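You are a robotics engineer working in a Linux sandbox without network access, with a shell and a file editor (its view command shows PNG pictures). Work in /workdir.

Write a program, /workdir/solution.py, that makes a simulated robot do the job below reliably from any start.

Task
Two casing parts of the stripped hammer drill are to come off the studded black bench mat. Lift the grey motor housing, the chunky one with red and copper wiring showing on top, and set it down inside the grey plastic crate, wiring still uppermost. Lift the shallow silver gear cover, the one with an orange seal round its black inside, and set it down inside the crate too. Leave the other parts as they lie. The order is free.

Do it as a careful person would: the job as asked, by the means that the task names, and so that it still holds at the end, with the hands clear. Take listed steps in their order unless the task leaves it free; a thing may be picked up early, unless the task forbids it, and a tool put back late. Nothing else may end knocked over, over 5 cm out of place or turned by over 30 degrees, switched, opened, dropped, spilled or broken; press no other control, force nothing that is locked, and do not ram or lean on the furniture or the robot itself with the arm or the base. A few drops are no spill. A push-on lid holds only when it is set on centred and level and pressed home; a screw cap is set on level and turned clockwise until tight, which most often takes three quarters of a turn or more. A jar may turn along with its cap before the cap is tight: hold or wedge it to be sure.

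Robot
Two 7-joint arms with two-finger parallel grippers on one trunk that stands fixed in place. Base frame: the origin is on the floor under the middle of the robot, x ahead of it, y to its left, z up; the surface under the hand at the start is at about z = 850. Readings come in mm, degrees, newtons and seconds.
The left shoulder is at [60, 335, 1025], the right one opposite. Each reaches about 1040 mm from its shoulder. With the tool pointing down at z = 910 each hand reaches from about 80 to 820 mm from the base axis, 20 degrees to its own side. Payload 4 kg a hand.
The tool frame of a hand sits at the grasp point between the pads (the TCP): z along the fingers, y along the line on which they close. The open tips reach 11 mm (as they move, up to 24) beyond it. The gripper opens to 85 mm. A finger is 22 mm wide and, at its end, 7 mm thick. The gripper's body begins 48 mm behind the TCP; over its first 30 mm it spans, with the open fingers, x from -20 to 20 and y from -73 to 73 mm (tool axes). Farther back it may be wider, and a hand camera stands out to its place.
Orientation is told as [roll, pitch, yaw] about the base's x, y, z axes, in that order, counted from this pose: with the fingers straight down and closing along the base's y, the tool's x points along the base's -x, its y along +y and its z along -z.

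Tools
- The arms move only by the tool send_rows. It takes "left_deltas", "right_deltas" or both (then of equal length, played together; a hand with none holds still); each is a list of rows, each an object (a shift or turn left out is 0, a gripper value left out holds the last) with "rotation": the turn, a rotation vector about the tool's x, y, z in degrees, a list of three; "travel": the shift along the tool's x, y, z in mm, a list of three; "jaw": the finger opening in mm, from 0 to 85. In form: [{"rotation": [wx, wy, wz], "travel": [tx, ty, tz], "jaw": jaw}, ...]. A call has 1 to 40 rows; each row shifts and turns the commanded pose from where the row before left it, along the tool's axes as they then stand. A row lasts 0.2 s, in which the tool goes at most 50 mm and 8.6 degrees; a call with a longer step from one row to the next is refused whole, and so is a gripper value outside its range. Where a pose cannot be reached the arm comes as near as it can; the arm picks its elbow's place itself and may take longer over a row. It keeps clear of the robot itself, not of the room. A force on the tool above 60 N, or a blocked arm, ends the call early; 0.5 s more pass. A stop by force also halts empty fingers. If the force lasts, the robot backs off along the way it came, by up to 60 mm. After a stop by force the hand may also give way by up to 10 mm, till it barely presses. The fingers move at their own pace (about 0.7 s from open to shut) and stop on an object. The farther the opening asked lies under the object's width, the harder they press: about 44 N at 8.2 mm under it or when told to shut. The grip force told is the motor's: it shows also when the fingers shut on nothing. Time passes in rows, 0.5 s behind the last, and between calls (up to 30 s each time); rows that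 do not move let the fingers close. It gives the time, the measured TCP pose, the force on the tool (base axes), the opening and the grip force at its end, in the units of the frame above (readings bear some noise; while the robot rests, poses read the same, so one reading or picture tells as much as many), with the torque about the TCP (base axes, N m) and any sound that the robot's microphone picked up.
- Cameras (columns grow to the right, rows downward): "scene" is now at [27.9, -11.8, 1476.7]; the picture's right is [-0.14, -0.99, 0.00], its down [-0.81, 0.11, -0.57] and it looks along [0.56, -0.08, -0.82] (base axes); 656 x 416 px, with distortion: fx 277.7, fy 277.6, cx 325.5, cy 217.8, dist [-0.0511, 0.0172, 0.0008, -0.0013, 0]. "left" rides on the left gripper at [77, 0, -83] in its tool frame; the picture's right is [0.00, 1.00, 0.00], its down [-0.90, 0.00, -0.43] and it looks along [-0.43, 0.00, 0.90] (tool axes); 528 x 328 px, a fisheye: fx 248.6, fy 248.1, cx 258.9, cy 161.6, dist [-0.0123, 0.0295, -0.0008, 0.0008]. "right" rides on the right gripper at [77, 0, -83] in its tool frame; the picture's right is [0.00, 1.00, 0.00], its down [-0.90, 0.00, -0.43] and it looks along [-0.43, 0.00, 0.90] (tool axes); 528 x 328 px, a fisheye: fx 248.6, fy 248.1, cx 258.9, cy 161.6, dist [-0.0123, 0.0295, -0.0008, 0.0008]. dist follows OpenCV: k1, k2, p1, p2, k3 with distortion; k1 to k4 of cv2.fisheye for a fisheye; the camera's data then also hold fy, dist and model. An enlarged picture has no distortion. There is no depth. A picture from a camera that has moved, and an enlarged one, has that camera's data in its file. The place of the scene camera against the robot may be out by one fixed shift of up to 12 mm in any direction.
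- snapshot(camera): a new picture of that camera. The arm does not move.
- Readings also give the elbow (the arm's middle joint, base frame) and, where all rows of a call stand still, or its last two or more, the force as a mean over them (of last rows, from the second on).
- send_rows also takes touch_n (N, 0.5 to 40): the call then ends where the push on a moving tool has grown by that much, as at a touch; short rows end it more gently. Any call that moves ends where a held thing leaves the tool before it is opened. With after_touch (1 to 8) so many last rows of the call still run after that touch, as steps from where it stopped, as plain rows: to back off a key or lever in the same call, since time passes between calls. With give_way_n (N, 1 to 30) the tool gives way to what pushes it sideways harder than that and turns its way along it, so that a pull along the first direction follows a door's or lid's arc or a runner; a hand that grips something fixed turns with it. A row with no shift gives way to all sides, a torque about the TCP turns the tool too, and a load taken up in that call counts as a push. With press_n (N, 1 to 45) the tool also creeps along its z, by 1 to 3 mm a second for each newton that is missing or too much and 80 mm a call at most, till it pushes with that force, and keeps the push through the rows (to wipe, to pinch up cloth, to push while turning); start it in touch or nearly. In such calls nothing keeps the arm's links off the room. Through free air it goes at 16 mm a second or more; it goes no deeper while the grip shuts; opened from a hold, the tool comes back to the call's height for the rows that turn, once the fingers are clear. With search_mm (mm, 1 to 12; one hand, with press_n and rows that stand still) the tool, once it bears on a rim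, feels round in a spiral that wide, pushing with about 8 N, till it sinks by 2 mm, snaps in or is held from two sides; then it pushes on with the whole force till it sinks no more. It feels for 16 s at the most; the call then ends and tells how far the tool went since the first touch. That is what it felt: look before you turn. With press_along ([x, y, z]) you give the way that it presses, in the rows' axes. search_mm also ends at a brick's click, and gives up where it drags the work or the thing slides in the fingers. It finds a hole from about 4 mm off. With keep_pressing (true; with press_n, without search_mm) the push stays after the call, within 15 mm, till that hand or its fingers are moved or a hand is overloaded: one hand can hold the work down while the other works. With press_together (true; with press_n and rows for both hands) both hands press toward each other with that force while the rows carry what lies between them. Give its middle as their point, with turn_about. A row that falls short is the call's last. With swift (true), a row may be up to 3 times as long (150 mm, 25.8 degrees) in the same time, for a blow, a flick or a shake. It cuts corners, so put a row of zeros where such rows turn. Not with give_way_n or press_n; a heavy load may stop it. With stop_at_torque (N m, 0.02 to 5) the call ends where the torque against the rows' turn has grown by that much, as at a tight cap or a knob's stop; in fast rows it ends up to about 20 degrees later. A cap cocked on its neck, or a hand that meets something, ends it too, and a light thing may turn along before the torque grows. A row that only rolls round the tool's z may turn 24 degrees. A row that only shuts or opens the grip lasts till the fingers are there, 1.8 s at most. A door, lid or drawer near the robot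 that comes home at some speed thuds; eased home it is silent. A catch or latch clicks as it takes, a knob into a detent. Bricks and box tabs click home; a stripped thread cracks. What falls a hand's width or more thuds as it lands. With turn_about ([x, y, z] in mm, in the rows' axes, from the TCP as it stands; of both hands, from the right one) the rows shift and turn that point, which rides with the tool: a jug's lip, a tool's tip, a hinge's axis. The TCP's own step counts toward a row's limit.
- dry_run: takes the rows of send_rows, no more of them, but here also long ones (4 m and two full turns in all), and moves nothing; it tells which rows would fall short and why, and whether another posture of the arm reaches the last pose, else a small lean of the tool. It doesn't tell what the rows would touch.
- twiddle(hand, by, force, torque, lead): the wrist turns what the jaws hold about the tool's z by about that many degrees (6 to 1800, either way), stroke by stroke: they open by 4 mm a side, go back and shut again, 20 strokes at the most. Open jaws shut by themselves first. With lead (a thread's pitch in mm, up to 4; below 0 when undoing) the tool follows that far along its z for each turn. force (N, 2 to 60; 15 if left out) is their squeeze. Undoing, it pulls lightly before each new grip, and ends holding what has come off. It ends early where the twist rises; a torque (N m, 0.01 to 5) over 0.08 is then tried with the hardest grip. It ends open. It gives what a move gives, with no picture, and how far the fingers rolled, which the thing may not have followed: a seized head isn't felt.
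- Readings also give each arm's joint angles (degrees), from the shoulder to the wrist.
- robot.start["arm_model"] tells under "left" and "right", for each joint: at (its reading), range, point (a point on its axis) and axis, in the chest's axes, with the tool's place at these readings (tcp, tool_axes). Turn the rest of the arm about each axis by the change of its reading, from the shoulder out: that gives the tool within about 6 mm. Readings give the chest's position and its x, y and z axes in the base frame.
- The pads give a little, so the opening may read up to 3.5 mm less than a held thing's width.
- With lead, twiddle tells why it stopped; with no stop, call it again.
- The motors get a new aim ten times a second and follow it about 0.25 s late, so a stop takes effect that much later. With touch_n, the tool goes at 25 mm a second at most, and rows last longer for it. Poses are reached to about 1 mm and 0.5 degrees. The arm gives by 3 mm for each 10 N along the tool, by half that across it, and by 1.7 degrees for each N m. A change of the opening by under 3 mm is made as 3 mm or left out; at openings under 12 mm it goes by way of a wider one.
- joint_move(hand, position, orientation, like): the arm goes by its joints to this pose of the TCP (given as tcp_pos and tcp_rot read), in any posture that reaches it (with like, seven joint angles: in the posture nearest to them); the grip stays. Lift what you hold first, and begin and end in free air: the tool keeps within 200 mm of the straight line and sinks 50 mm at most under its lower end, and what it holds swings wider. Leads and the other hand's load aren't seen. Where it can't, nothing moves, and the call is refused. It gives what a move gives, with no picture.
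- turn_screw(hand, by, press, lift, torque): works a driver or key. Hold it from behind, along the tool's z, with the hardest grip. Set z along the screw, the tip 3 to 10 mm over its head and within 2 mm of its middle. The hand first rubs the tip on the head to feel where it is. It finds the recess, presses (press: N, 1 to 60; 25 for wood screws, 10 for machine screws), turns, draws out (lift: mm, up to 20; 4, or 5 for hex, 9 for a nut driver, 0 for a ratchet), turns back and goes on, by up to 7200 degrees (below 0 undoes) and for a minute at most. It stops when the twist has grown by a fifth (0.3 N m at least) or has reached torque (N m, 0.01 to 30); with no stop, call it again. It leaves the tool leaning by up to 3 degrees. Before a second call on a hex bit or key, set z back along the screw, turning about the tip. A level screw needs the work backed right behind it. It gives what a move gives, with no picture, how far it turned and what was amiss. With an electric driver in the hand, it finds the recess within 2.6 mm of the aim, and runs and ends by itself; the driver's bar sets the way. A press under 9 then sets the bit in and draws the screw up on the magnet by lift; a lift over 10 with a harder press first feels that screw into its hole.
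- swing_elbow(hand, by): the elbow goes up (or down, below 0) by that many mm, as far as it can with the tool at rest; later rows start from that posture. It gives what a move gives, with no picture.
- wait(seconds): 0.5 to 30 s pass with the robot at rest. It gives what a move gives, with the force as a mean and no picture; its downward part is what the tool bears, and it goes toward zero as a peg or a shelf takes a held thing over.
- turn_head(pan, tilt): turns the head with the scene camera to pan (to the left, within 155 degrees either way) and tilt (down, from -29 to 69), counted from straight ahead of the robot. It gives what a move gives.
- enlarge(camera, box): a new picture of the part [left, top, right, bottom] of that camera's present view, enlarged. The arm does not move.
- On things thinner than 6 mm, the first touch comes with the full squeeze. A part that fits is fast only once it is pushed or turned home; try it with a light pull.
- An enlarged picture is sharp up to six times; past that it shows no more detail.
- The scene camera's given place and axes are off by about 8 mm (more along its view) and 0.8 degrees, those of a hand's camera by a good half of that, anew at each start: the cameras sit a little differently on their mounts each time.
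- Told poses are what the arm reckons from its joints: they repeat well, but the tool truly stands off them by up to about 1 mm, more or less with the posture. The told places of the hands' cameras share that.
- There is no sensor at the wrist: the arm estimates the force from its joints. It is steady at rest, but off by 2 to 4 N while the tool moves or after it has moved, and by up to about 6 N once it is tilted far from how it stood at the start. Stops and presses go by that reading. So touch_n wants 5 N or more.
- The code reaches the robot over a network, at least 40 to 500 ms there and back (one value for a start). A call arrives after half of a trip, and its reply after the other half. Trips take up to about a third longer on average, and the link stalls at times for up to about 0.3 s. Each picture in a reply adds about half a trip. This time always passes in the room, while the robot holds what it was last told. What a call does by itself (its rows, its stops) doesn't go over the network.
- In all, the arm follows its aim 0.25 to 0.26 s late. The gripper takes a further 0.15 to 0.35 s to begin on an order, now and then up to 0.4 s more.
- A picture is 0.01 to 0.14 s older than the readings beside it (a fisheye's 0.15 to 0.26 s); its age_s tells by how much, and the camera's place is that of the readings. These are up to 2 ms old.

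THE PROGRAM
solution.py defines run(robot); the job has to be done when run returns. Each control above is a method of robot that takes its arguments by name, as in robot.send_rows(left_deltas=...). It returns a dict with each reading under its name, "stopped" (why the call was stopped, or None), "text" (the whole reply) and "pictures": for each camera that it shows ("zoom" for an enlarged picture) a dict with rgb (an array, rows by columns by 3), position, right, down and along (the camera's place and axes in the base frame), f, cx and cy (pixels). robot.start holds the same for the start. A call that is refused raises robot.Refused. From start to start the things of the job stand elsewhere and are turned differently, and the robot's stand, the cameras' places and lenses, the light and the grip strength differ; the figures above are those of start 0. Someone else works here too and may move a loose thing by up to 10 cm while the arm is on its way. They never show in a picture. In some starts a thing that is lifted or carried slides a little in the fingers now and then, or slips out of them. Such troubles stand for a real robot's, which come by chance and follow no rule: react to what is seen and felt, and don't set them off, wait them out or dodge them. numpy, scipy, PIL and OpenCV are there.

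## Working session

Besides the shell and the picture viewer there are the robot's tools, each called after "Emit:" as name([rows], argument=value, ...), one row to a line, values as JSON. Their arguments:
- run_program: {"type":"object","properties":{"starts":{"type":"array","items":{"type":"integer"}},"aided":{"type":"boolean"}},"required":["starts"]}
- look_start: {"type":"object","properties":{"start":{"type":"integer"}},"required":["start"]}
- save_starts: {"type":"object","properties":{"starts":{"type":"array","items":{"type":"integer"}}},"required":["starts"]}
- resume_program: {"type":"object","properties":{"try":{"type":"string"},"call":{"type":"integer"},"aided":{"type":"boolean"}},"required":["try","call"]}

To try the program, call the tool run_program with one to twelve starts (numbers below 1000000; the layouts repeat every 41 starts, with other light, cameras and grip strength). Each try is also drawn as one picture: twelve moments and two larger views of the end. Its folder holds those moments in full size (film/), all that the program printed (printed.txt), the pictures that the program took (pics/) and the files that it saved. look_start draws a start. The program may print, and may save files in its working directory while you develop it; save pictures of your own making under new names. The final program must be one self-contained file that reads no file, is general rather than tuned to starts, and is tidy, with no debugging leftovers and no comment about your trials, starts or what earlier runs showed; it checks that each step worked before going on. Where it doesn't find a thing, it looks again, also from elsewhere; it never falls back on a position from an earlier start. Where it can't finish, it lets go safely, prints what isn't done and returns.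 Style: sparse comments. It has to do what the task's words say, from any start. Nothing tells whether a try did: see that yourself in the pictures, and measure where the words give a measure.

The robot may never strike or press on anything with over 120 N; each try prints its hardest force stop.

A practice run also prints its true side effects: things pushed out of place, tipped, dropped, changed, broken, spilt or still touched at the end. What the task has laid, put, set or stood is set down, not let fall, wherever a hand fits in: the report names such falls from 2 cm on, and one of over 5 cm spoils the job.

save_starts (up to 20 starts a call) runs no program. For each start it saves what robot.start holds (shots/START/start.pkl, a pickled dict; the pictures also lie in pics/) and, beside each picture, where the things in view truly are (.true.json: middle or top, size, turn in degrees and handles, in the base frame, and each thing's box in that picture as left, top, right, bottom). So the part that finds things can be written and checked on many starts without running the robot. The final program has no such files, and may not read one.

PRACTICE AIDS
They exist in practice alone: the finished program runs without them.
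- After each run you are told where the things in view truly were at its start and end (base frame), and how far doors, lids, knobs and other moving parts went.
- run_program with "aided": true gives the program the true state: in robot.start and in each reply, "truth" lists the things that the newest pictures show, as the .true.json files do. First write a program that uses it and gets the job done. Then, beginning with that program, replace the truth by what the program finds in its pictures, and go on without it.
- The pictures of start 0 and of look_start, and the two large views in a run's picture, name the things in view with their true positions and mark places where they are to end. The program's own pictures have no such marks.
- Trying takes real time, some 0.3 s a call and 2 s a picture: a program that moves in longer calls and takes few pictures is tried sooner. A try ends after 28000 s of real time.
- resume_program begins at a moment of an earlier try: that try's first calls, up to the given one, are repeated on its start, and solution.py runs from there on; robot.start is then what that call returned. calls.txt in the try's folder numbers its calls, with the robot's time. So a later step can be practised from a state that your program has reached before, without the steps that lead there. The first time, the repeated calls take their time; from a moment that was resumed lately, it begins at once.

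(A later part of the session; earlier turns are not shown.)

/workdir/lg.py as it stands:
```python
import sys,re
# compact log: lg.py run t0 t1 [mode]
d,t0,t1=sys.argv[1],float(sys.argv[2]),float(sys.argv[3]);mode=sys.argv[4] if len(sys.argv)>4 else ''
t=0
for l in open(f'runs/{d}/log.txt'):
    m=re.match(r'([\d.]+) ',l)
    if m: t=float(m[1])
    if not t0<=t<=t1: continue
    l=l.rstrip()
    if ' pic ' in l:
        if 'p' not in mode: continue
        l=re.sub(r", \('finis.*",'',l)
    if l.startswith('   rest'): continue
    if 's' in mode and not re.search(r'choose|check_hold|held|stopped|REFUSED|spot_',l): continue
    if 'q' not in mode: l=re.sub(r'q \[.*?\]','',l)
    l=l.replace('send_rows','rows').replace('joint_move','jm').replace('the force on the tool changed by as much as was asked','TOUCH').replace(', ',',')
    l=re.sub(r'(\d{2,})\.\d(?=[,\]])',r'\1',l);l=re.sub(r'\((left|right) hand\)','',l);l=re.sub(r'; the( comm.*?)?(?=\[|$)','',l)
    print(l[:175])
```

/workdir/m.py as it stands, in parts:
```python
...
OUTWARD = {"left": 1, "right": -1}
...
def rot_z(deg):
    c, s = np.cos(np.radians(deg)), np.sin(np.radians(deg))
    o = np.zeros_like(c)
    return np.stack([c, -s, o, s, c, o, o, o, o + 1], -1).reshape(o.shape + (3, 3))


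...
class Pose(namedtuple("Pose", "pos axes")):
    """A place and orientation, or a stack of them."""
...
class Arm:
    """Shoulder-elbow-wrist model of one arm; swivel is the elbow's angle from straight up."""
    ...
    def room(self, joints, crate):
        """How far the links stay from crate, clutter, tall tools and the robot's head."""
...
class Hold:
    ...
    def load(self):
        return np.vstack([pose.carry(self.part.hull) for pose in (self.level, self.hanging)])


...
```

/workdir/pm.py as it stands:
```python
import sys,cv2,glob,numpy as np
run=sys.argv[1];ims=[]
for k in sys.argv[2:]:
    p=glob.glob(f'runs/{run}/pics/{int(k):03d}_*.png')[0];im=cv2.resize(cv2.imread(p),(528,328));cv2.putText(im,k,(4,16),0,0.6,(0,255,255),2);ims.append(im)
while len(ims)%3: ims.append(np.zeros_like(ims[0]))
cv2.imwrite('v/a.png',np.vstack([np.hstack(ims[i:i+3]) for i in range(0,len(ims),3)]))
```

Emit:
run_program(starts=[98,120,138,159])

```text
start 98: the program ran to its end; ended at 378 s after 164 calls; force stops 0; side effects: none; picture: runs/049_start98/film.png
truly, at the start (base frame, mm): motor housing middle [822.0, 186.0, 894.0], turned -90.0 degrees; parts crate top [331.0, -356.0, 862.0], turned 89.0 degrees; gear cover middle [828.0, -96.0, 865.0], turned -90.0 degrees; crank gear in the case middle [564.0, 106.0, 917.0], turned to -0.0 degrees (shut 0.0, open 360.0); hammer gear case middle [620.0, 6.0, 894.0], turned -67.0 degrees; hammer armature middle [646.0, 159.0, 893.0], turned to -0.0 degrees (shut 0.0, open 360.0); finished-work crate middle [331.0, -356.0, 935.0], turned 89.0 degrees; flange screw middle [742.0, 44.0, 856.0], turned 94.0 degrees; hammer plug middle [537.0, 265.0, 866.0], turned -60.0 degrees; flange screw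 middle [767.0, 13.0, 856.0], turned 178.0 degrees; flange screw middle [791.0, 86.0, 856.0], turned -150.0 degrees; long hex bolt middle [718.0, 283.0, 856.0], turned -116.0 degrees; ribbed clamp block middle [759.0, 277.0, 858.0], turned -90.0 degrees; 160 mm driver bit middle [885.0, 52.0, 853.0], turned 87.0 degrees; 27 mm case screw middle [702.0, 345.0, 854.0], turned 81.0 degrees; motor cover middle [875.0, 37.0, 873.0], turned -90.0 degrees
truly, at the end (base frame, mm): motor housing middle [355.0, -278.0, 906.0], turned -102.0 degrees; parts crate top [331.0, -356.0, 862.0], turned 89.0 degrees; gear cover middle [302.0, -447.0, 877.0], turned -172.0 degrees; scorched armature middle [320.0, -850.0, 871.0], turned -90.0 degrees; new armature middle [395.0, -850.0, 871.0], turned -90.0 degrees; grease brush middle [245.0, -870.0, 858.0], turned -90.0 degrees; face gear middle [405.0, -660.0, 857.0], turned -90.0 degrees; ball bearing started in its seat middle [525.0, -700.0, 872.0], slid to 0.0 (shut 0.0, open 6.0); motor end shield middle [525.0, -700.0, 860.0], turned -90.0 degrees; fuse test key middle [521.0, -906.0, 880.0], slid to -0.0 (shut 0.0, open 2.0)
truly, parts that move: crank gear in the case turns from 0 (shut) to 360 (open) degrees: -0 at the start, -0 to -0 on the way, -0 at the end; hammer armature turns from 0 (shut) to 360 (open) degrees: -0 at the start, -0 to -0 on the way, -0 at the end; fuse test key slides from 0 (shut) to 2 (open) mm: -0 at the start, -0 to -0 on the way, -0 at the end; ball bearing started in its seat slides from 0 (shut) to 6 (open) mm: 0 at the start, 0 to 0 on the way, 0 at the end; bit case lid turns from 0 (shut) to 170 (open) degrees: -0 at the start, -0 to -0 on the way, -0 at the end; press ram slides from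 0 (shut) to 32 (open) mm: 0 at the start, 0 to 0 on the way, 0 at the end; press lever turns from 0 (shut) to 140 (open) degrees: -0 at the start, -0 to -0 on the way, -0 at the end; hammer trigger slides from 0 (shut) to 5 (open) mm: -0 at the start, -0 to -0 on the way, -0 at the end
The gear cover and the motor housing stand in the crate.

start 120: the program ran to its end; ended at 321 s after 151 calls; force stops 0; side effects: none; picture: runs/049_start120/film.png
truly, at the start (base frame, mm): motor housing middle [822.0, 186.0, 894.0], turned -90.0 degrees; parts crate top [394.0, -415.0, 862.0], turned 3.0 degrees; gear cover middle [828.0, -145.0, 865.0], turned -73.0 degrees; finished-work crate middle [394.0, -415.0, 935.0], turned 3.0 degrees; press ram middle [690.0, -620.0, 1042.0], slid to 0.0 (shut 0.0, open 32.0); face gear middle [405.0, -660.0, 857.0], turned -90.0 degrees; hammer cord middle [580.0, 426.0, 862.0]; motor end shield middle [525.0, -700.0, 860.0], turned -90.0 degrees; hammer plug middle [537.0, 266.0, 866.0], turned -60.0 degrees; cord clamp middle [654.0, 381.0, 853.0], turned -90.0 degrees; nail brush middle [885.0, -490.0, 867.0], turned 0.0 degrees; small digital scale tare button middle [389.0, 635.0, 759.0], slid to -0.0 (shut 0.0, open 2.0); bit case lid middle [919.0, -370.0, 870.0], turned to -0.0 degrees (shut 0.0, open 170.0)
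truly, at the end (base frame, mm): motor housing middle [327.0, -399.0, 906.0], turned -147.0 degrees; gear cover middle [485.0, -440.0, 877.0], turned -98.0 degrees; scorched armature middle [320.0, -850.0, 871.0], turned -90.0 degrees; new armature middle [395.0, -850.0, 871.0], turned -90.0 degrees; grease brush middle [245.0, -870.0, 858.0], turned -90.0 degrees; face gear middle [405.0, -660.0, 857.0], turned -90.0 degrees; ball bearing started in its seat middle [525.0, -700.0, 872.0], slid to 0.0 (shut 0.0, open 6.0); motor end shield middle [525.0, -700.0, 860.0], turned -90.0 degrees; fuse test key middle [521.0, -906.0, 880.0], slid to -0.0 (shut 0.0, open 2.0)
truly, parts that move: press ram slides from 0 (shut) to 32 (open) mm: 0 at the start, 0 to 0 on the way, 0 at the end; small digital scale tare button slides from 0 (shut) to 2 (open) mm: -0 at the start, -0 to -0 on the way, -0 at the end; bit case lid turns from 0 (shut) to 170 (open) degrees: -0 at the start, -0 to -0 on the way, -0 at the end; fuse test key slides from 0 (shut) to 2 (open) mm: -0 at the start, -0 to -0 on the way, -0 at the end; crank gear in the case turns from 0 (shut) to 360 (open) degrees: -0 at the start, -0 to -0 on the way, -0 at the end; hammer armature turns from 0 (shut) to 360 (open) degrees: -0 at the start, -0 to -0 on the way, -0 at the end; ball bearing started in its seat slides from 0 (shut) to 6 (open) mm: 0 at the start, 0 to 0 on the way, 0 at the end; press lever turns from 0 (shut) to 140 (open) degrees: -0 at the start, -0 to -0 on the way, -0 at the end
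The gear cover and the motor housing stand in the crate.

start 138: the program ran to its end; ended at 319 s after 157 calls; force stops 0; side effects: none; picture: runs/049_start138/film.png
truly, at the start (base frame, mm): motor housing middle [822.0, 136.0, 894.0], turned -90.0 degrees; parts crate top [437.0, -452.0, 862.0], turned 9.0 degrees; gear cover middle [828.0, -146.0, 865.0], turned -90.0 degrees; finished-work crate middle [437.0, -452.0, 935.0], turned 9.0 degrees; hammer cord middle [580.0, 376.0, 862.0]; face gear middle [405.0, -710.0, 857.0], turned -90.0 degrees; press ram middle [690.0, -670.0, 1042.0], slid to 0.0 (shut 0.0, open 32.0); cord clamp middle [654.0, 330.0, 853.0], turned -90.0 degrees; small digital scale tare button middle [389.0, 585.0, 759.0], slid to -0.0 (shut 0.0, open 2.0); small digital scale middle [475.0, 640.0, 749.0], turned -90.0 degrees; 22 mm case screw middle [708.0, 335.0, 854.0], turned -22.0 degrees; hammer plug middle [537.0, 215.0, 866.0], turned -60.0 degrees; motor end shield middle [525.0, -750.0, 860.0], turned -90.0 degrees; 27 mm case screw middle [702.0, 295.0, 854.0], turned 81.0 degrees; wired suppressor middle [765.0, 345.0, 857.0], turned -90.0 degrees; oval bearing flange middle [739.0, 309.0, 856.0], turned -90.0 degrees
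truly, at the end (base frame, mm): motor housing middle [373.0, -473.0, 906.0], turned 179.0 degrees; parts crate top [437.0, -452.0, 862.0], turned 9.0 degrees; gear cover middle [533.0, -464.0, 877.0], turned -71.0 degrees; scorched armature middle [320.0, -900.0, 871.0], turned -90.0 degrees; face gear middle [405.0, -710.0, 857.0], turned -90.0 degrees; new armature middle [395.0, -900.0, 871.0], turned -90.0 degrees; grease brush middle [245.0, -920.0, 858.0], turned -90.0 degrees; ball bearing started in its seat middle [525.0, -750.0, 872.0], slid to 0.0 (shut 0.0, open 6.0); motor end shield middle [525.0, -750.0, 860.0], turned -90.0 degrees; press ram middle [690.0, -670.0, 1042.0], slid to 0.0 (shut 0.0, open 32.0)
truly, parts that move: press ram slides from 0 (shut) to 32 (open) mm: 0 at the start, 0 to 0 on the way, 0 at the end; small digital scale tare button slides from 0 (shut) to 2 (open) mm: -0 at the start, -0 to -0 on the way, -0 at the end; crank gear in the case turns from 0 (shut) to 360 (open) degrees: -0 at the start, -0 to -0 on the way, -0 at the end; hammer armature turns from 0 (shut) to 360 (open) degrees: -0 at the start, -0 to -0 on the way, -0 at the end; ball bearing started in its seat slides from 0 (shut) to 6 (open) mm: 0 at the start, 0 to 0 on the way, 0 at the end; bit case lid turns from 0 (shut) to 170 (open) degrees: -0 at the start, -0 to -0 on the way, -0 at the end; press lever turns from 0 (shut) to 140 (open) degrees: -0 at the start, -0 to -0 on the way, -0 at the end; sander switch slides from 0 (shut) to 7 (open) mm: 0 at the start, 0 to 0 on the way, 0 at the end
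The gear cover and the motor housing stand in the crate.

start 159: the program ran to its end; ended at 381 s after 186 calls; force stops 0; side effects: none; picture: runs/049_start159/film.png
truly, at the start (base frame, mm): motor housing middle [872.0, 186.0, 894.0], turned -90.0 degrees; parts crate top [406.0, -349.0, 862.0], turned 2.0 degrees; gear cover middle [930.0, -117.0, 865.0], turned -175.0 degrees; finished-work crate middle [406.0, -349.0, 935.0], turned 2.0 degrees; hammer cord middle [630.0, 426.0, 862.0]; small digital scale tare button middle [439.0, 635.0, 759.0], slid to -0.0 (shut 0.0, open 2.0); small digital scale middle [525.0, 690.0, 749.0], turned -90.0 degrees; cord clamp middle [704.0, 381.0, 853.0], turned -90.0 degrees; hammer plug middle [587.0, 266.0, 866.0], turned -60.0 degrees; oval bearing flange middle [789.0, 359.0, 856.0], turned -90.0 degrees; wired suppressor middle [815.0, 395.0, 857.0], turned -90.0 degrees; glued pad of job cards middle [480.0, 870.0, 744.0], turned -90.0 degrees
truly, at the end (base frame, mm): motor housing middle [340.0, -325.0, 906.0], turned -149.0 degrees; parts crate top [406.0, -349.0, 862.0], turned 2.0 degrees; gear cover middle [501.0, -361.0, 877.0], turned 72.0 degrees; scorched armature middle [370.0, -850.0, 871.0], turned -90.0 degrees; grease brush middle [295.0, -870.0, 858.0], turned -90.0 degrees; new armature middle [445.0, -850.0, 871.0], turned -90.0 degrees; face gear middle [455.0, -660.0, 857.0], turned -90.0 degrees
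truly, parts that move: small digital scale tare button slides from 0 (shut) to 2 (open) mm: -0 at the start, -0 to -0 on the way, -0 at the end; crank gear in the case turns from 0 (shut) to 360 (open) degrees: -0 at the start, -0 to -0 on the way, -0 at the end; hammer armature turns from 0 (shut) to 360 (open) degrees: -0 at the start, -0 to -0 on the way, -0 at the end; bit case lid turns from 0 (shut) to 170 (open) degrees: -0 at the start, -0 to -0 on the way, -0 at the end; press ram slides from 0 (shut) to 32 (open) mm: 0 at the start, 0 to 0 on the way, 0 at the end; press lever turns from 0 (shut) to 140 (open) degrees: -0 at the start, -0 to -0 on the way, -0 at the end; ball bearing started in its seat slides from 0 (shut) to 6 (open) mm: 0 at the start, 0 to 0 on the way, 0 at the end; sander switch slides from 0 (shut) to 7 (open) mm: 0 at the start, 0 to 0 on the way, 0 at the end
gear cover: stopped in row 7 (right hand): the arm was blocked (upper arm on something outside); the commanded pose is now the measured one
The gear cover and the motor housing stand in the crate.
```

```bash
cd /workdir; grep -n "blocked" runs/049_start159/log.txt | cut -c1-260; for s in 98 120 138 159; do echo $s; grep -c "swing_elbow" runs/049_start$s/log.txt; cat runs/049_start$s/printed.txt; done
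```

```text
99:154.6 send_rows right [903.7, -165.8, 922.4] [-4.9, 44.0, 144.4] F [0.7, 0.4, 0.8] w 48.9 0.0 q [24, 69, 7, 26, 31, 58, -67] stopped in row 7 (right hand): the arm was blocked (upper arm on something outside); the c 
98
1
The gear cover and the motor housing stand in the crate.
120
0
The gear cover and the motor housing stand in the crate.
138
0
The gear cover and the motor housing stand in the crate.
159
0
gear cover: stopped in row 7 (right hand): the arm was blocked (upper arm on something outside); the commanded pose is now the measured one
The gear cover and the motor housing stand in the crate.
```

View /workdir/runs/049_start159/film.png

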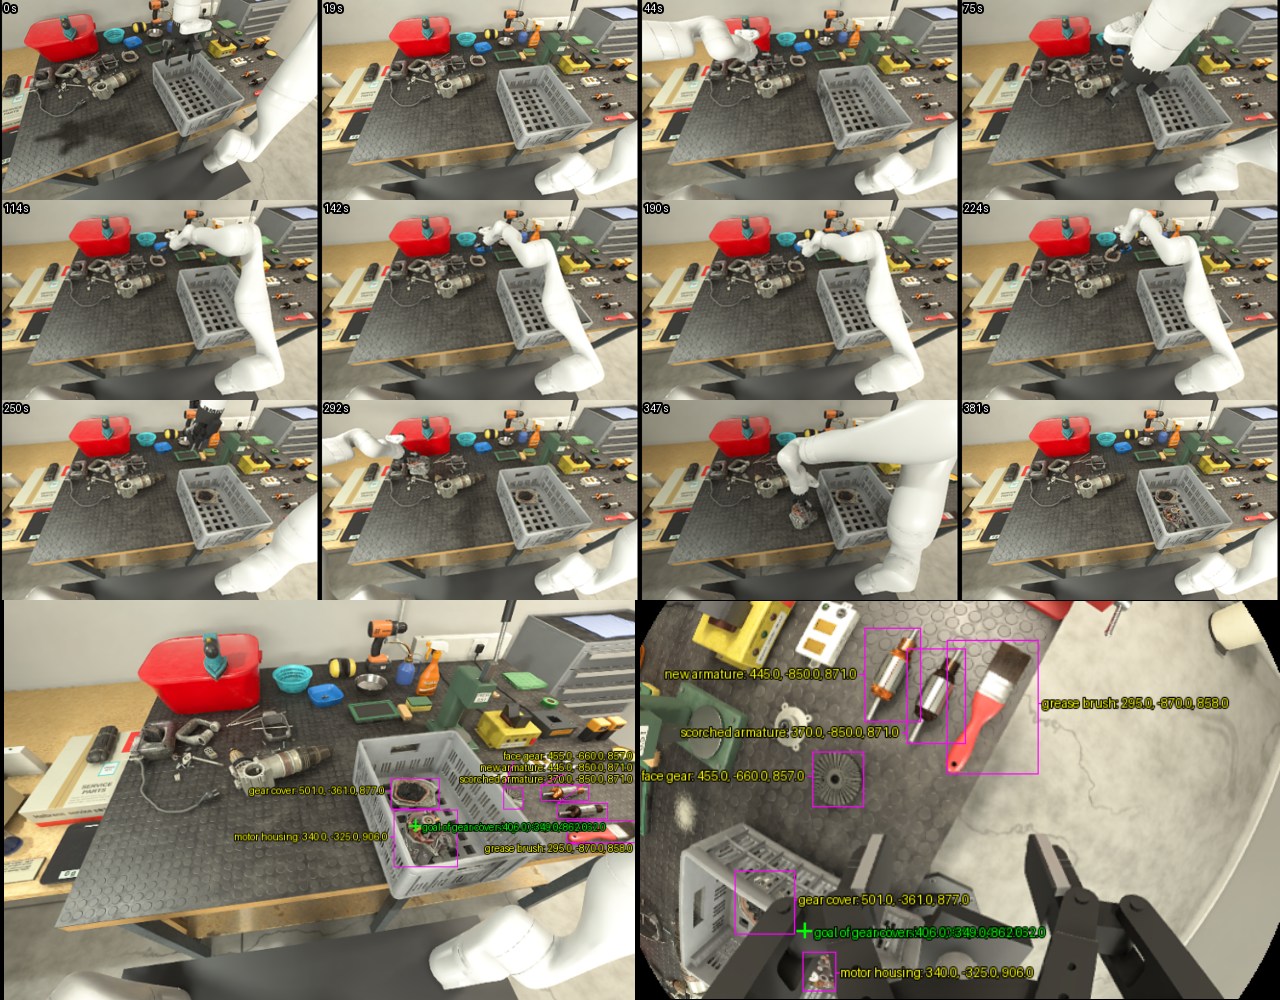

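```bash
cd /workdir && python lg.py 049_start159 105 240 q | cut -c1-200
```

```text
114.3 jm right [895,-161,972] [0.2,49,-153] F [-1.2,1.0,1.3] w 85.3 0.1 q [5,52,-1,59,-37,26,48]
115.9 rows right [894,-161,973] [0.2,49,-153] F [-1.1,1.0,1.4] w 26.8 0.1 q [5,52,-1,59,-37,26,48]
117.7 rows right [894,-162,973] [39,32,-96] F [0.4,2.4,1.6] w 26.8 0.1 q [1,53,-10,58,-21,24,83]
   saw gear  [0.69] ([935,-119,847],-174.9) None
121.6 rows right [895,-161,973] [-40,32,148] F [-0.3,1.9,1.6] w 26.8 0.1 q [9,52,8,59,-50,28,10]
   held 0.65 [934,-116,844] tilt 4.3
   saw gear  [0.63,0.65] ([933,-118,846],-175.9) None
125.8 rows right [894,-161,972] [0.4,49,-153] F [-0.4,0.8,1.7] w 26.8 0.0 q [6,52,0,59,-37,26,48]
   saw gear  [0.7] ([934,-119,847],-175.3) None
   calibrate {'right': [-1.0,0.8,-3.8]}
   saw gear  [0.7] ([931,-118,851],-175.3) None
129.7 rows right [954,-132,919] [0.4,49,-153] F [-0.2,0.8,1.1] w 26.8 0.0 q [9,66,5,39,-35,31,40]
   held 0.64 [931,-115,849] tilt 15.8
   saw gear  [0.58,0.58,0.29,0.4,0.14,0.19,0.11,0.58,0.64] ([931,-115,849],-172.7) None
141.5 rows right [954,-133,975] [0.4,49,-154] F [-0.4,1.8,-0.3] w 26.8 0.1 q [10,63,8,34,-33,38,34]
   held 0.65 [931,-115,848] tilt 10.6
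   saw gear  [0.65,0.65] ([930,-114,851],-173.4) None
   choose_pick ('right',178,'skew',-35,'tilt',48,'sw',0.0,'pull',0,-71.0)
147.2 jm right [907,-146,1013] [0.0,44,177] F [-0.3,0.9,1.3] w 26.8 0.0 q [17,56,1,39,18,44,-27]
150.0 jm right [860,-159,972] [-14,36,139] F [0.8,0.3,1.8] w 26.8 0.0 q [21,55,2,45,27,51,-68]
151.2 rows right [860,-159,972] [-14,36,139] F [0.7,0.5,2.1] w 48.9 0.0 q [21,55,2,45,27,51,-67]
   held 0.73 [930,-118,850] tilt 4.5
   saw gear  [0.61,0.73] ([930,-118,850],-175.1) None
154.6 rows right [903,-165,922] [-4.9,44,144] F [0.7,0.4,0.8] w 48.9 0.0 q [24,69,7,26,31,58,-67] stopped in row 7 : the arm was blocked (upper arm on something outside); the 
155.6 rows right [903,-165,923] [-5.0,44,144] F [-0.3,-0.2,0.8] w 58.8 0.0 q [24,69,7,26,31,58,-67]
157.0 rows right [890,-171,974] [-5.0,44,144] F [1.1,0.7,0.1] w 58.8 0.0 q [24,64,7,28,30,61,-64]
   held 0.67 [857,-92,855] tilt 15.8
   saw gear  [0.12,0.67,0.41,0.36,0.32,0.3,0.26,0.12,0.67] ([855,-98,851],-172.8) None
   spot_in_crate ([496,-322,862],-128,'m',20,'risk',916.3)
   spot_on_mat ([410,-60,850],-135,'m',29,'risk',643.9)
   next_spot ([410,-60,850],-135,'m',29,'risk',973.9)
   spot_in_crate ([498,-372,862],72,'m',26,'risk',337.9)
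   next_spot ([498,-372,862],72,'m',26,'risk',337.9)
   choose_pick ('right',236,'skew',-35,'tilt',38,'sw',0.0,'pull',0,-17.6)
169.3 jm right [862,-152,981] [0.2,40,178] F [1.3,1.5,0.6] w 58.8 0.0 q [17,50,0,54,20,38,-31]
173.0 jm right [834,-136,986] [0.4,37,-151] F [1.4,0.5,0.5] w 58.8 0.0 q [9,48,-1,57,-16,40,27]
174.4 rows right [834,-135,986] [-0.1,38,-151] F [0.6,0.1,0.7] w 26.5 0.1 q [9,48,-2,57,-16,40,28]
   saw gear  [0.71] ([856,-95,850],-172.3) None
177.2 rows right [880,-107,919] [0.3,37,-151] F [0.1,1.3,0.9] w 26.8 0.1 q [11,59,-1,44,-15,41,26]
   held 0.66 [855,-92,852] tilt 13.0
   saw gear  [0.62,0.66] ([855,-92,852],-171.1) None
180.1 rows right [880,-108,975] [0.2,37,-151] F [0.1,1.1,0.2] w 26.8 0.0 q [11,58,0,38,-14,49,23]
   saw gear  [0.7] ([854,-91,854],-171.5) None
   spot_in_crate ([496,-322,862],-108,'m',23,'risk',358.4)
   next_spot ([496,-322,862],-108,'m',23,'risk',358.4)
   spot_in_crate ([498,-372,862],72,'m',24,'risk',340.9)
   next_spot ([498,-372,862],72,'m',24,'risk',340.9)
   choose_pick ('right',236,'skew',-35,'tilt',40,'sw',0.0,'pull',0,-23.4)
185.4 jm right [839,-159,979] [-16,42,-161] F [0.2,1.7,0.2] w 26.8 0.1 q [1,50,-2,59,-41,42,46]
186.2 rows right [839,-159,979] [-16,42,-161] F [0.1,1.7,0.3] w 26.8 0.1 q [1,50,-2,58,-41,43,46]
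   held 0.68 [857,-92,848] tilt 5.3
   saw gear  [0.61,0.68] ([857,-92,848],-173.0) None
189.9 rows right [878,-110,918] [-4.2,44,-154] F [-0.7,1.4,0.9] w 26.8 0.0 q [11,56,4,55,-37,31,42]
   held 0.66 [856,-91,848] tilt 15.7
   saw gear  [0.63,0.66] ([857,-94,849],-172.6) None
192.4 rows right [879,-112,919] [-3.7,44,-154] F [0.3,1.1,1.6] w 26.8 0.1 q [10,56,3,56,-37,30,44]
   held 0.67 [856,-90,847] tilt 17.7
   saw gear  [0.64,0.67] ([857,-94,847],-172.2) None
194.8 rows right [879,-112,910] [-3.7,44,-153] F [-0.5,0.8,2.8] w 26.8 0.0 q [10,57,2,56,-37,30,45]
198.2 rows right [880,-110,890] [-3.8,44,-153] F [-1.0,0.6,2.8] w 26.8 0.1 q [10,59,1,56,-37,28,46] stopped in row 14 : TOUCH
199.2 rows right [879,-109,891] [-3.8,44,-153] F [-0.6,0.7,1.0] w 26.8 0.0 q [10,58,1,56,-37,28,46]
200.6 rows right [879,-109,895] [-4.4,44,-154] F [0.4,1.7,2.8] w 5.2 38.0 q [10,58,1,56,-37,28,46]
201.8 rows right [879,-110,892] [-4.4,44,-154] F [-0.3,0.9,0.8] w 17.9 0.1 q [9,58,0,57,-37,28,46]
203.4 rows right [879,-109,974] [-4.3,44,-154] F [-0.4,1.4,0.8] w 17.9 0.0 q [11,54,5,51,-34,37,38]
   saw gear  [0.71] ([867,-80,849],156.4) None
   spot_in_crate ([497,-342,862],102,'m',30,'risk',1165.7)
   next_spot ([497,-342,862],102,'m',30,'risk',1165.7)
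   spot_in_crate ([498,-362,862],72,'m',27,'risk',330.6)
   next_spot ([498,-362,862],72,'m',27,'risk',330.6)
   choose_pick ('right',236,'skew',0,'tilt',36,'sw',0.0,'pull',0,-14.4)
208.5 jm right [841,-136,989] [-0.1,36,-147] F [1.3,0.7,0.2] w 17.9 0.1 q [8,50,-1,49,-18,48,32]
209.7 rows right [840,-135,989] [0.1,36,-147] F [0.3,1.2,0.8] w 22.1 0.2 q [8,50,0,49,-18,48,32]
   saw gear  [0.69] ([867,-81,850],155.4) None
212.4 rows right [881,-111,920] [0.0,35,-148] F [-0.7,1.2,1.4] w 22.1 0.0 q [10,61,0,39,-17,47,30]
   saw gear  [0.73] ([867,-81,850],155.7) None
213.9 rows right [882,-110,914] [-0.5,36,-149] F [-0.1,1.6,0.6] w 22.1 0.0 q [10,62,0,39,-18,46,29]
217.5 rows right [881,-110,892] [0.3,36,-148] F [-0.2,1.0,2.2] w 22.1 0.2 q [10,62,0,42,-18,42,30] stopped in row 15 : TOUCH
218.3 rows right [882,-110,892] [-0.1,36,-148] F [-0.2,1.1,3.9] w 22.1 1.0 q [10,63,-1,41,-18,44,31]
219.5 rows right [882,-108,893] [-1.0,35,-148] F [-0.5,3.1,3.9] w 5.7 38.5 q [10,63,-1,40,-18,45,31]
   saw gear  [0.68] ([867,-82,848],156.2) None
   spot_in_crate ([498,-362,862],72,'m',27,'risk',330.6)
   next_spot ([498,-362,862],72,'m',27,'risk',330.6)
222.8 rows right [882,-110,924] [-0.1,35,-148] F [-0.4,0.9,-3.1] w 5.2 38.4 q [10,62,0,37,-17,49,29]
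223.9 rows right [882,-108,988] [-0.7,36,-148] F [1.0,1.0,-0.7] w 5.2 38.1 q [10,60,1,28,-16,58,26]
   held 0.68 [870,-85,943] tilt 9.0
   check_hold -2.7
229.0 rows right [670,-295,1073] [-0.8,35,136] F [1.8,-0.5,-1.4] w 5.2 37.7 q [48,34,54,76,-2,56,-48]
   held 0.73 [689,-278,1028] tilt 8.5
   check_hold -2.3
   crate_has_moved False
233.2 rows right [474,-379,1103] [-1.5,35,127] F [1.1,0.1,-2.4] w 5.2 37.5 q [91,0,76,107,37,62,-82]
   held 0.68 [494,-365,1060] tilt 10.7
   check_hold -6.1
   crate_has_moved False
237.2 rows right [473,-379,947] [-0.9,36,126] F [2.2,-0.3,-3.0] w 5.2 38.0 q [67,23,65,125,21,26,-78]
```

```bash
cd /workdir && grep -n -B6 -A6 "swing_elbow" runs/049_start98/log.txt | cut -c1-220; grep -n "15[0-9]\.[0-9]" runs/049_start159/calls.txt | cut -c1-150; ls runs/049_start159
```

```text
177-   check_hold 0.2
178-280.2 send_rows left [582.9, 365.7, 1023.9] [0.0, 36.7, 171.4] F [0.4, 0.0, -9.3] w 52.8 27.2 q [42, 18, 67, 113, -58, 39, 68]  
179-280.2 pic 45 left []
180-   held 0.61 [594.5, 358.1, 930.9] tilt 13.3
181-   check_hold 0.2
182-284.1 send_rows left [434.6, 315.6, 1012.7] [-0.3, 36.2, 167.3] F [0.1, 1.5, -9.5] w 52.8 26.8 q [40, -13, 39, 134, 1, 20, 13]  
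183:286.8 swing_elbow left [434.8, 315.2, 1012.8] [-0.2, 36.1, 167.3] F [-1.0, 1.8, -10.4] w 52.8 27.0 q [24, -10, 26, 134, -14, 21, 27]  
184-288.4 send_rows left [408.6, 239.9, 1005.4] [-0.1, 36.6, 156.4] F [-1.1, 1.1, -10.8] w 52.8 27.1 q [29, -12, 20, 137, -15, 19, 28]  
185-288.4 pic 46 left []
186-   held 0.63 [418.1, 230.2, 912.8] tilt 13.4
187-   check_hold -0.2
188-292.7 send_rows left [398.9, 4.3, 1002.4] [-0.2, 36.5, 156.8] F [-0.3, 0.8, -11.4] w 52.8 26.7 q [26, 10, -34, 119, 54, 33, -77]  
189-292.7 pic 47 left []
71:71 150.0 s joint_move
72:72 151.2 s send_rows
73:73 151.3 s snapshot
74:74 154.6 s send_rows
75:75 155.6 s send_rows
76:76 157.0 s send_rows
77:77 157.1 s snapshot
bench.npy
calls.txt
film
film.png
log.txt
pics
pics.pkl
printed.txt
solution.py
```

```bash
cd /workdir && cat pv.py; cat > t26.py <<'E'
import pickle,re,sys,glob,numpy as np
from m import *
st=pickle.load(open(glob.glob('shots/*/start.pkl')[0],'rb'))
arms={h:Arm(st,h) for h in OUTWARD}
for run,c in (('049_start159',(406,-349,2)),('049_start98',(331,-356,89)),('049_start120',(394,-415,3)),('049_start138',(437,-452,9))):
    crate=Pose(np.array([c[0],c[1],850.]),rot_z(float(c[2])))
    out=[]
    for l in open(f'runs/{run}/log.txt'):
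        m=re.match(r'([\d.]+) (\w+) (left|right) .* q (\[.*?\])(.*)',l)
        if m:
            q=np.array(eval(m[4]),float);out.append((round(float(arms[m[3]].room(q,crate)),1),m[1],m[3],q.astype(int).tolist(),m[5][:30]))
    print(run);[print('  ',o) for o in sorted(out)[:5]]
E
python t26.py; grep -h -B1 "saw" runs/049_*/log.txt | grep -A1 "held" | grep -v '^--' | paste - - | sed 's/  */ /g' | cut -c1-190
```

```text
import numpy as np,glob,json,cv2
from m import *
CAM=np.array([[0,1,0],[-0.9,0,-0.43],[-0.43,0,0.9]],float);CAM=(CAM/np.linalg.norm(CAM,axis=1)[:,None]).T
def load(run,k,opening,offset=(0,0,0)):
    p=glob.glob(f'runs/{run}/pics/{int(k):03d}_*.png')[0];j=json.load(open(p[:-3]+'json'))
    j['rgb']=cv2.imread(p)[...,::-1];j['position']=np.array(j['position'])
    ax=np.column_stack([j[k] for k in('right','down','along')]);A=ax@CAM.T
    if 'scene' in p: return View(j)
    return View(j,offset,Pose(j['position']-A@[77,0,-83],A),opening)
049_start159
   (1.9, '154.6', 'right', [24, 69, 7, 26, 31, 58, -67], ' stopped in row 7 (right hand)')
   (1.9, '155.6', 'right', [24, 69, 7, 26, 31, 58, -67], '  ')
   (6.8, '129.7', 'right', [9, 66, 5, 39, -35, 31, 40], '  ')
   (13.2, '141.5', 'right', [10, 63, 8, 34, -33, 38, 34], '  ')
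   (13.2, '218.3', 'right', [10, 63, -1, 41, -18, 44, 31], '  ')
049_start98
   (15.5, '161.5', 'right', [24, 58, 2, 50, 16, 42, -32], ' stopped in row 15 (right hand')
   (15.5, '162.7', 'right', [24, 58, 2, 51, 16, 40, -32], '  ')
   (15.5, '165.9', 'right', [24, 58, 2, 51, 16, 40, -32], '  ')
   (16.7, '155.4', 'right', [23, 57, 1, 47, 16, 45, -30], '  ')
   (16.8, '43.9', 'left', [60, -9, -2, 86, 8, 83, -21], '  ')
049_start120
   (16.4, '147.9', 'right', [25, 59, 3, 48, 25, 50, -54], '  ')
   (16.4, '149.5', 'right', [25, 59, 3, 48, 26, 50, -54], '  ')
   (16.7, '147.0', 'right', [26, 59, 3, 48, 26, 49, -54], ' stopped in row 15 (right hand')
   (17.5, '83.6', 'right', [60, -10, -2, 86, 8, 83, -21], '  ')
   (17.5, '84.6', 'right', [60, -10, -2, 86, 8, 83, -21], '  ')
049_start138
   (17.5, '37.8', 'left', [60, -10, -2, 87, 8, 83, -21], '  ')
   (21.5, '79.8', 'right', [59, -10, -2, 86, 7, 83, -21], '  ')
   (21.5, '80.7', 'right', [59, -10, -2, 86, 7, 83, -21], '  ')
   (21.6, '38.6', 'left', [59, -10, -2, 86, 8, 83, -21], '  ')
   (27.1, '164.8', 'right', [16, 64, 2, 18, 16, 84, -49], '  ')
 held 0.58 [815.9, 186.6, 857.1] tilt 1.2	 saw motor [0.57, 0.26, 0.26, 0.13, 0.26, 0.25, 0.58] ([814.6, 187.4, 857.2], -90.1) None
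 held 0.58 [383.4, -131.0, 848.4] tilt 1.0	 saw motor [0.59, 0.58] ([384.3, -131.9, 848.1], -134.4) None
 held 0.59 [384.0, -131.0, 848.3] tilt 0.8	 saw motor [0.6, 0.59] ([384.5, -131.9, 848.3], -134.5) None
 held 0.54 [828.7, 134.5, 844.3] tilt 2.9	 saw motor [0.55, 0.29, 0.23, 0.31, 0.22, 0.25, 0.54] ([825.8, 136.8, 844.6], -90.7) None
 held 0.67 [829.8, -143.5, 843.9] tilt 1.0	 saw gear [0.67, 0.67] ([829.7, -142.7, 845.2], -90.0) None
 held 0.58 [824.2, 134.6, 840.8] tilt 0.8	 saw motor [0.6, 0.58] ([823.6, 135.4, 841.0], -90.5) None
 held 0.56 [827.2, 136.8, 844.5] tilt 1.5	 saw motor [0.56, 0.56] ([825.7, 137.7, 844.4], -90.6) None
 held 0.59 [401.1, -178.4, 851.0] tilt 1.0	 saw motor [0.6, 0.59] ([401.9, -179.4, 850.6], -132.9) None
 held 0.6 [401.7, -178.3, 849.9] tilt 0.9	 saw motor [0.59, 0.6] ([402.0, -179.5, 850.0], -133.1) None
 held 0.55 [870.2, 183.6, 859.2] tilt 2.1	 saw motor [0.54, 0.29, 0.24, 0.26, 0.13, 0.25, 0.55] ([868.1, 185.3, 859.4], -89.8) None
 held 0.63 [930.9, -118.0, 852.5] tilt 2.3	 saw gear [0.63, 0.37, 0.63, 0.26, 0.37, 0.38, 0.63] ([930.0, -118.9, 853.3], -174.6) None
 held 0.65 [934.3, -116.0, 844.5] tilt 4.3	 saw gear [0.63, 0.65] ([933.4, -118.6, 846.4], -175.9) None
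 held 0.64 [931.5, -115.6, 849.7] tilt 15.8	 saw gear [0.58, 0.58, 0.29, 0.4, 0.14, 0.19, 0.11, 0.58, 0.64] ([931.5, -115.6, 849.7], -172.7) None
 held 0.65 [931.5, -115.9, 848.9] tilt 10.6	 saw gear [0.65, 0.65] ([930.5, -114.6, 851.9], -173.4) None
 held 0.73 [930.1, -118.4, 850.7] tilt 4.5	 saw gear [0.61, 0.73] ([930.1, -118.4, 850.7], -175.1) None
 held 0.67 [857.4, -92.1, 855.5] tilt 15.8	 saw gear [0.12, 0.67, 0.41, 0.36, 0.32, 0.3, 0.26, 0.12, 0.67] ([855.5, -98.6, 851.7], -172.8) None
 held 0.66 [855.3, -92.4, 852.4] tilt 13.0	 saw gear [0.62, 0.66] ([855.3, -92.4, 852.4], -171.1) None
 held 0.68 [857.1, -92.9, 848.3] tilt 5.3	 saw gear [0.61, 0.68] ([857.1, -92.9, 848.3], -173.0) None
 held 0.66 [856.0, -91.6, 848.1] tilt 15.7	 saw gear [0.63, 0.66] ([857.3, -94.9, 849.3], -172.6) None
 held 0.67 [856.4, -90.7, 847.3] tilt 17.7	 saw gear [0.64, 0.67] ([857.6, -94.2, 847.7], -172.2) None
 held 0.58 [869.5, 185.9, 858.5] tilt 1.4	 saw motor [0.59, 0.58] ([868.1, 187.0, 858.8], -89.4) None
 held 0.56 [868.1, 181.4, 856.8] tilt 1.7	 saw motor [0.55, 0.56] ([866.4, 182.2, 856.6], -89.7) None
 held 0.59 [872.7, 185.0, 849.6] tilt 0.5	 saw motor [0.59, 0.59] ([872.1, 184.8, 850.0], -89.6) None
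 held 0.59 [416.8, -74.1, 850.3] tilt 0.9	 saw motor [0.59, 0.59] ([417.5, -73.3, 850.2], -147.3) None
 held 0.65 [501.0, -363.1, 864.5] tilt 3.0	 saw gear [0.65, 0.65] ([501.4, -362.2, 863.4], 71.8) None
 held 0.56 [821.1, 183.9, 858.8] tilt 1.6	 saw motor [0.56, 0.27, 0.24, 0.25, 0.16, 0.24, 0.56] ([819.6, 185.1, 858.8], -90.4) None
 held 0.59 [407.5, -5.0, 847.8] tilt 0.3	 saw motor [0.59, 0.59] ([407.8, -5.1, 847.8], -102.5) None
 held 0.6 [407.5, -5.2, 848.4] tilt 0.5	 saw motor [0.6, 0.6] ([408.1, -5.2, 848.2], -102.3) None
 held 0.64 [302.4, -451.4, 859.5] tilt 4.1	 saw gear [0.65, 0.64] ([304.0, -449.8, 862.1], -172.4) None
```

```bash
cd /workdir && for r in runs/04[1-8]*; do grep -h -B1 "saw" $r/log.txt 2>/dev/null| grep -A1 "held" | grep -v '^--' | paste - - | sed 's/  */ /g' | awk -v r=$r '{split($0,a,"tilt "); if (a[2]+0>3) print r, $0}' | cut -c1-200; done; python lg.py 049_start159 125 160 p | grep pic | cut -c1-60
```

```text
125.8 pic 24 right []
125.8 pic 25 right []
129.7 pic 26 right []
141.5 pic 27 right []
   choose_pick ('right',178,'skew',-35,'tilt',48,'sw',0.0,'p
151.2 pic 28 right []
157.0 pic 29 right []
   choose_pick ('right',236,'skew',-35,'tilt',38,'sw',0.0,'p
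```

```bash
cd /workdir && ls runs | tail -14; ls runs/044*; grep -h "saw\|held" runs/044*/log.txt | cut -c1-160 | head -30; cat t25.py | head -40; python pm.py 049_start159 25 26 27 28 29 31
```

```text
040_start118
040_start91
040_start97
042_start118
043_start113
044_start113
045_start91
046_start91
047_start91
048_start91
049_start120
049_start138
049_start159
049_start98
calls.txt
film
film.png
log.txt
pics
pics.pkl
printed.txt
solution.py
   saw finis [0.67] ([490.6, -379.3, 861.4], 10.2) None
   saw motor [0.59] ([584.6, 406.5, 859.8], -99.2) ('err', [0.6, -1.5, 1.8], -0.2)
   held 0.59 [584.7, 405.4, 859.6] tilt 0.9
   saw motor [0.58] ([586.1, 405.1, 857.3], -98.9) ('err', [2.1, -2.9, -0.7], 0.1)
   held 0.58 [584.3, 405.3, 857.1] tilt 1.6
   saw motor [0.55] ([583.2, 406.4, 857.3], -98.6) ('err', [-0.8, -1.6, -0.7], 0.4)
   held 0.55 [584.1, 407.0, 857.0] tilt 0.7
   saw motor [0.56] ([584.4, 406.4, 857.0], -98.7) ('err', [0.4, -1.6, -1.0], 0.3)
   held 0.55 [584.6, 406.6, 856.9] tilt 0.5
   saw motor [0.53, 0.53, 0.21, 0.23, 0.23, 0.24, 0.18, 0.53] ([584.7, 407.1, 857.5], -98.8) ('err', [0.7, -0.9, -0.5], 0.2)
   held 0.53 [584.2, 406.4, 858.0] tilt 0.8
367.2 send_rows left [580.7, 412.6, 1016.5] [-0.8, 9.9, 165.1] F [-0.5, 0.0, 0.3] w 2.6 1.6 q [-10, 24, 2, 81, -5, 65, 28] stopped in row 1 (left hand): the hel
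   saw motor [0.06, 0.45, 0.2, 0.16, 0.08, 0.18, 0.15, 0.06] ([611.3, 400.4, 852.5], -105.1) ('err', [5.3, -3.6, 9.5], 0.9)
   saw motor [0.5, 0.5, 0.2, 0.2, 0.19, 0.15, 0.14, 0.5] ([611.1, 400.4, 851.6], -105.0) ('err', [5.1, -3.6, 8.6], 1.0)
   saw motor [0.47, 0.47, 0.2, 0.21, 0.18, 0.08, 0.16, 0.47] ([610.1, 400.0, 851.5], -104.1) ('err', [4.1, -4.0, 8.5], 1.9)
   saw motor [0.44, 0.44, 0.19, 0.2, 0.18, 0.16, 0.08, 0.44] ([610.5, 398.4, 851.8], -105.5) ('err', [4.5, -3.6, 8.8], 0.5)
   saw motor [0.45, 0.45, 0.19, 0.16, 0.16, 0.12, 0.15, 0.45] ([610.6, 398.6, 855.5], -105.9) ('err', [4.6, -3.4, 12.5], 0.1)
   held 0.58 [602.1, 402.6, 857.6] tilt 8.1
   saw motor [0.57] ([601.6, 402.7, 856.3], -106.1) ('err', [-4.4, 0.7, 13.3], -0.1)
   held 0.58 [600.5, 403.9, 856.4] tilt 9.3
   saw motor [0.58] ([600.7, 403.7, 856.5], -106.5) ('err', [-5.3, 1.7, 13.5], -0.5)
   held 0.58 [600.6, 403.6, 856.5] tilt 9.4
   saw motor [0.57] ([600.5, 403.8, 856.3], -105.9) ('err', [-5.5, 1.8, 14.3], 0.1)
   held 0.57 [600.8, 404.1, 856.4] tilt 9.2
433.7 send_rows left [608.9, 404.8, 979.8] [-0.5, 12.3, 157.4] F [-1.4, 0.3, -1.4] w 28.4 2.0 q [-11, 29, 1, 82, -8, 59, 38] stopped in row 4 (left hand): the h
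   saw motor [0.05, 0.5, 0.19, 0.19, 0.15, 0.15, 0.19, 0.05] ([619.4, 394.2, 850.5], -106.3) ('err', [3.4, -3.8, 6.5], 0.7)
   saw motor [0.51, 0.51, 0.2, 0.21, 0.19, 0.15, 0.16, 0.51] ([619.6, 394.3, 850.2], -106.3) ('err', [3.6, -3.7, 6.2], 0.7)
   saw motor [0.49, 0.49, 0.19, 0.19, 0.2, 0.22, 0.18, 0.49] ([619.1, 394.6, 851.0], -105.4) ('err', [3.1, -3.4, 7.0], 1.6)
   saw motor [0.49, 0.49, 0.2, 0.16, 0.18, 0.18, 0.14, 0.49] ([619.2, 394.0, 851.6], -106.0) ('err', [4.2, -3.0, 7.6], 1.0)
   saw motor [0.48, 0.48, 0.19, 0.2, 0.15, 0.19, 0.19, 0.48] ([619.3, 393.9, 853.9], -106.3) ('err', [4.3, -3.1, 9.9], 0.7)
import pickle,sys
from m import *
from multiprocessing import Pool
def one(run):
    P=pickle.load(open(f'runs/{run}/pics.pkl','rb'));R=[]
    for i,(c,_,p,n,T,off) in enumerate(P):
        if c=='scene' or i%2: continue
        w,F=n[c+'_grip_width'],n[c+'_grip_force']
        axes=Rotation.from_euler("xyz",n[f"{c}_tcp_rot"],degrees=True).as_matrix()@FINGERS_DOWN
        tool=Pose(np.array(n[c+'_tcp_pos']),axes);v=View(p,off.get(c,(0,0,0)),tool,w)
        for part in PARTS:
            t=T.get(part.name)
            if not t or t['foot_top_z'][0]>866 or t['tilt']>3: continue
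            pose=Pose(np.array([*t['centre'][:2],t['foot_top_z'][0]],float),rot_z(float(t['yaw'])))
            d=np.linalg.norm(v.eye.pos-pose.pos)
            if d>520: continue
            m0,p0=refine(part.model,v,pose,LEVEL)
            if m0<0.3: continue
            m1,p1=refine(part.model,v,p0,HELD)
            # a wrong guess
            m2,p2=refine(part.model,v,pose.then(Pose(np.array([15,-20.,0]),rot_z(170.))),LEVEL);m3,_=refine(part.model,v,p2,HELD)
            R.append((part is COVER,d,m0,m1-m0,p1.tilt,m2,m3))
    return R
R=np.array(sum(Pool(2).map(one,['033_start8','033_start13','032_start19','032_start0']),[]))
for k in(1,0):
    r=R[R[:,0]==k];print('cover' if k else 'housing',len(r))
    for j,n in((2,'m'),(3,'gain'),(4,'tilt'),(5,'wrong'),(6,'wrong6')): print('  ',n,np.percentile(r[:,j],[0,50,90,97,100]).round(3))
    print(r[r[:,3]>0.03].round(2))Traceback (most recent call last):
  File "/workdir/pm.py", line 4, in <module>
    p=glob.glob(f'runs/{run}/pics/{int(k):03d}_*.png')[0];im=cv2.resize(cv2.imread(p),(528,328));cv2.putText(im,k,(4,16),0,0.6,(0,255,255),2);ims.append(im)
      ~~~~~~~~~~~~~~~~~~~~~~~~~~~~~~~~~~~~~~~~~~~~~~~~^^^
IndexError: list index out of range
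```

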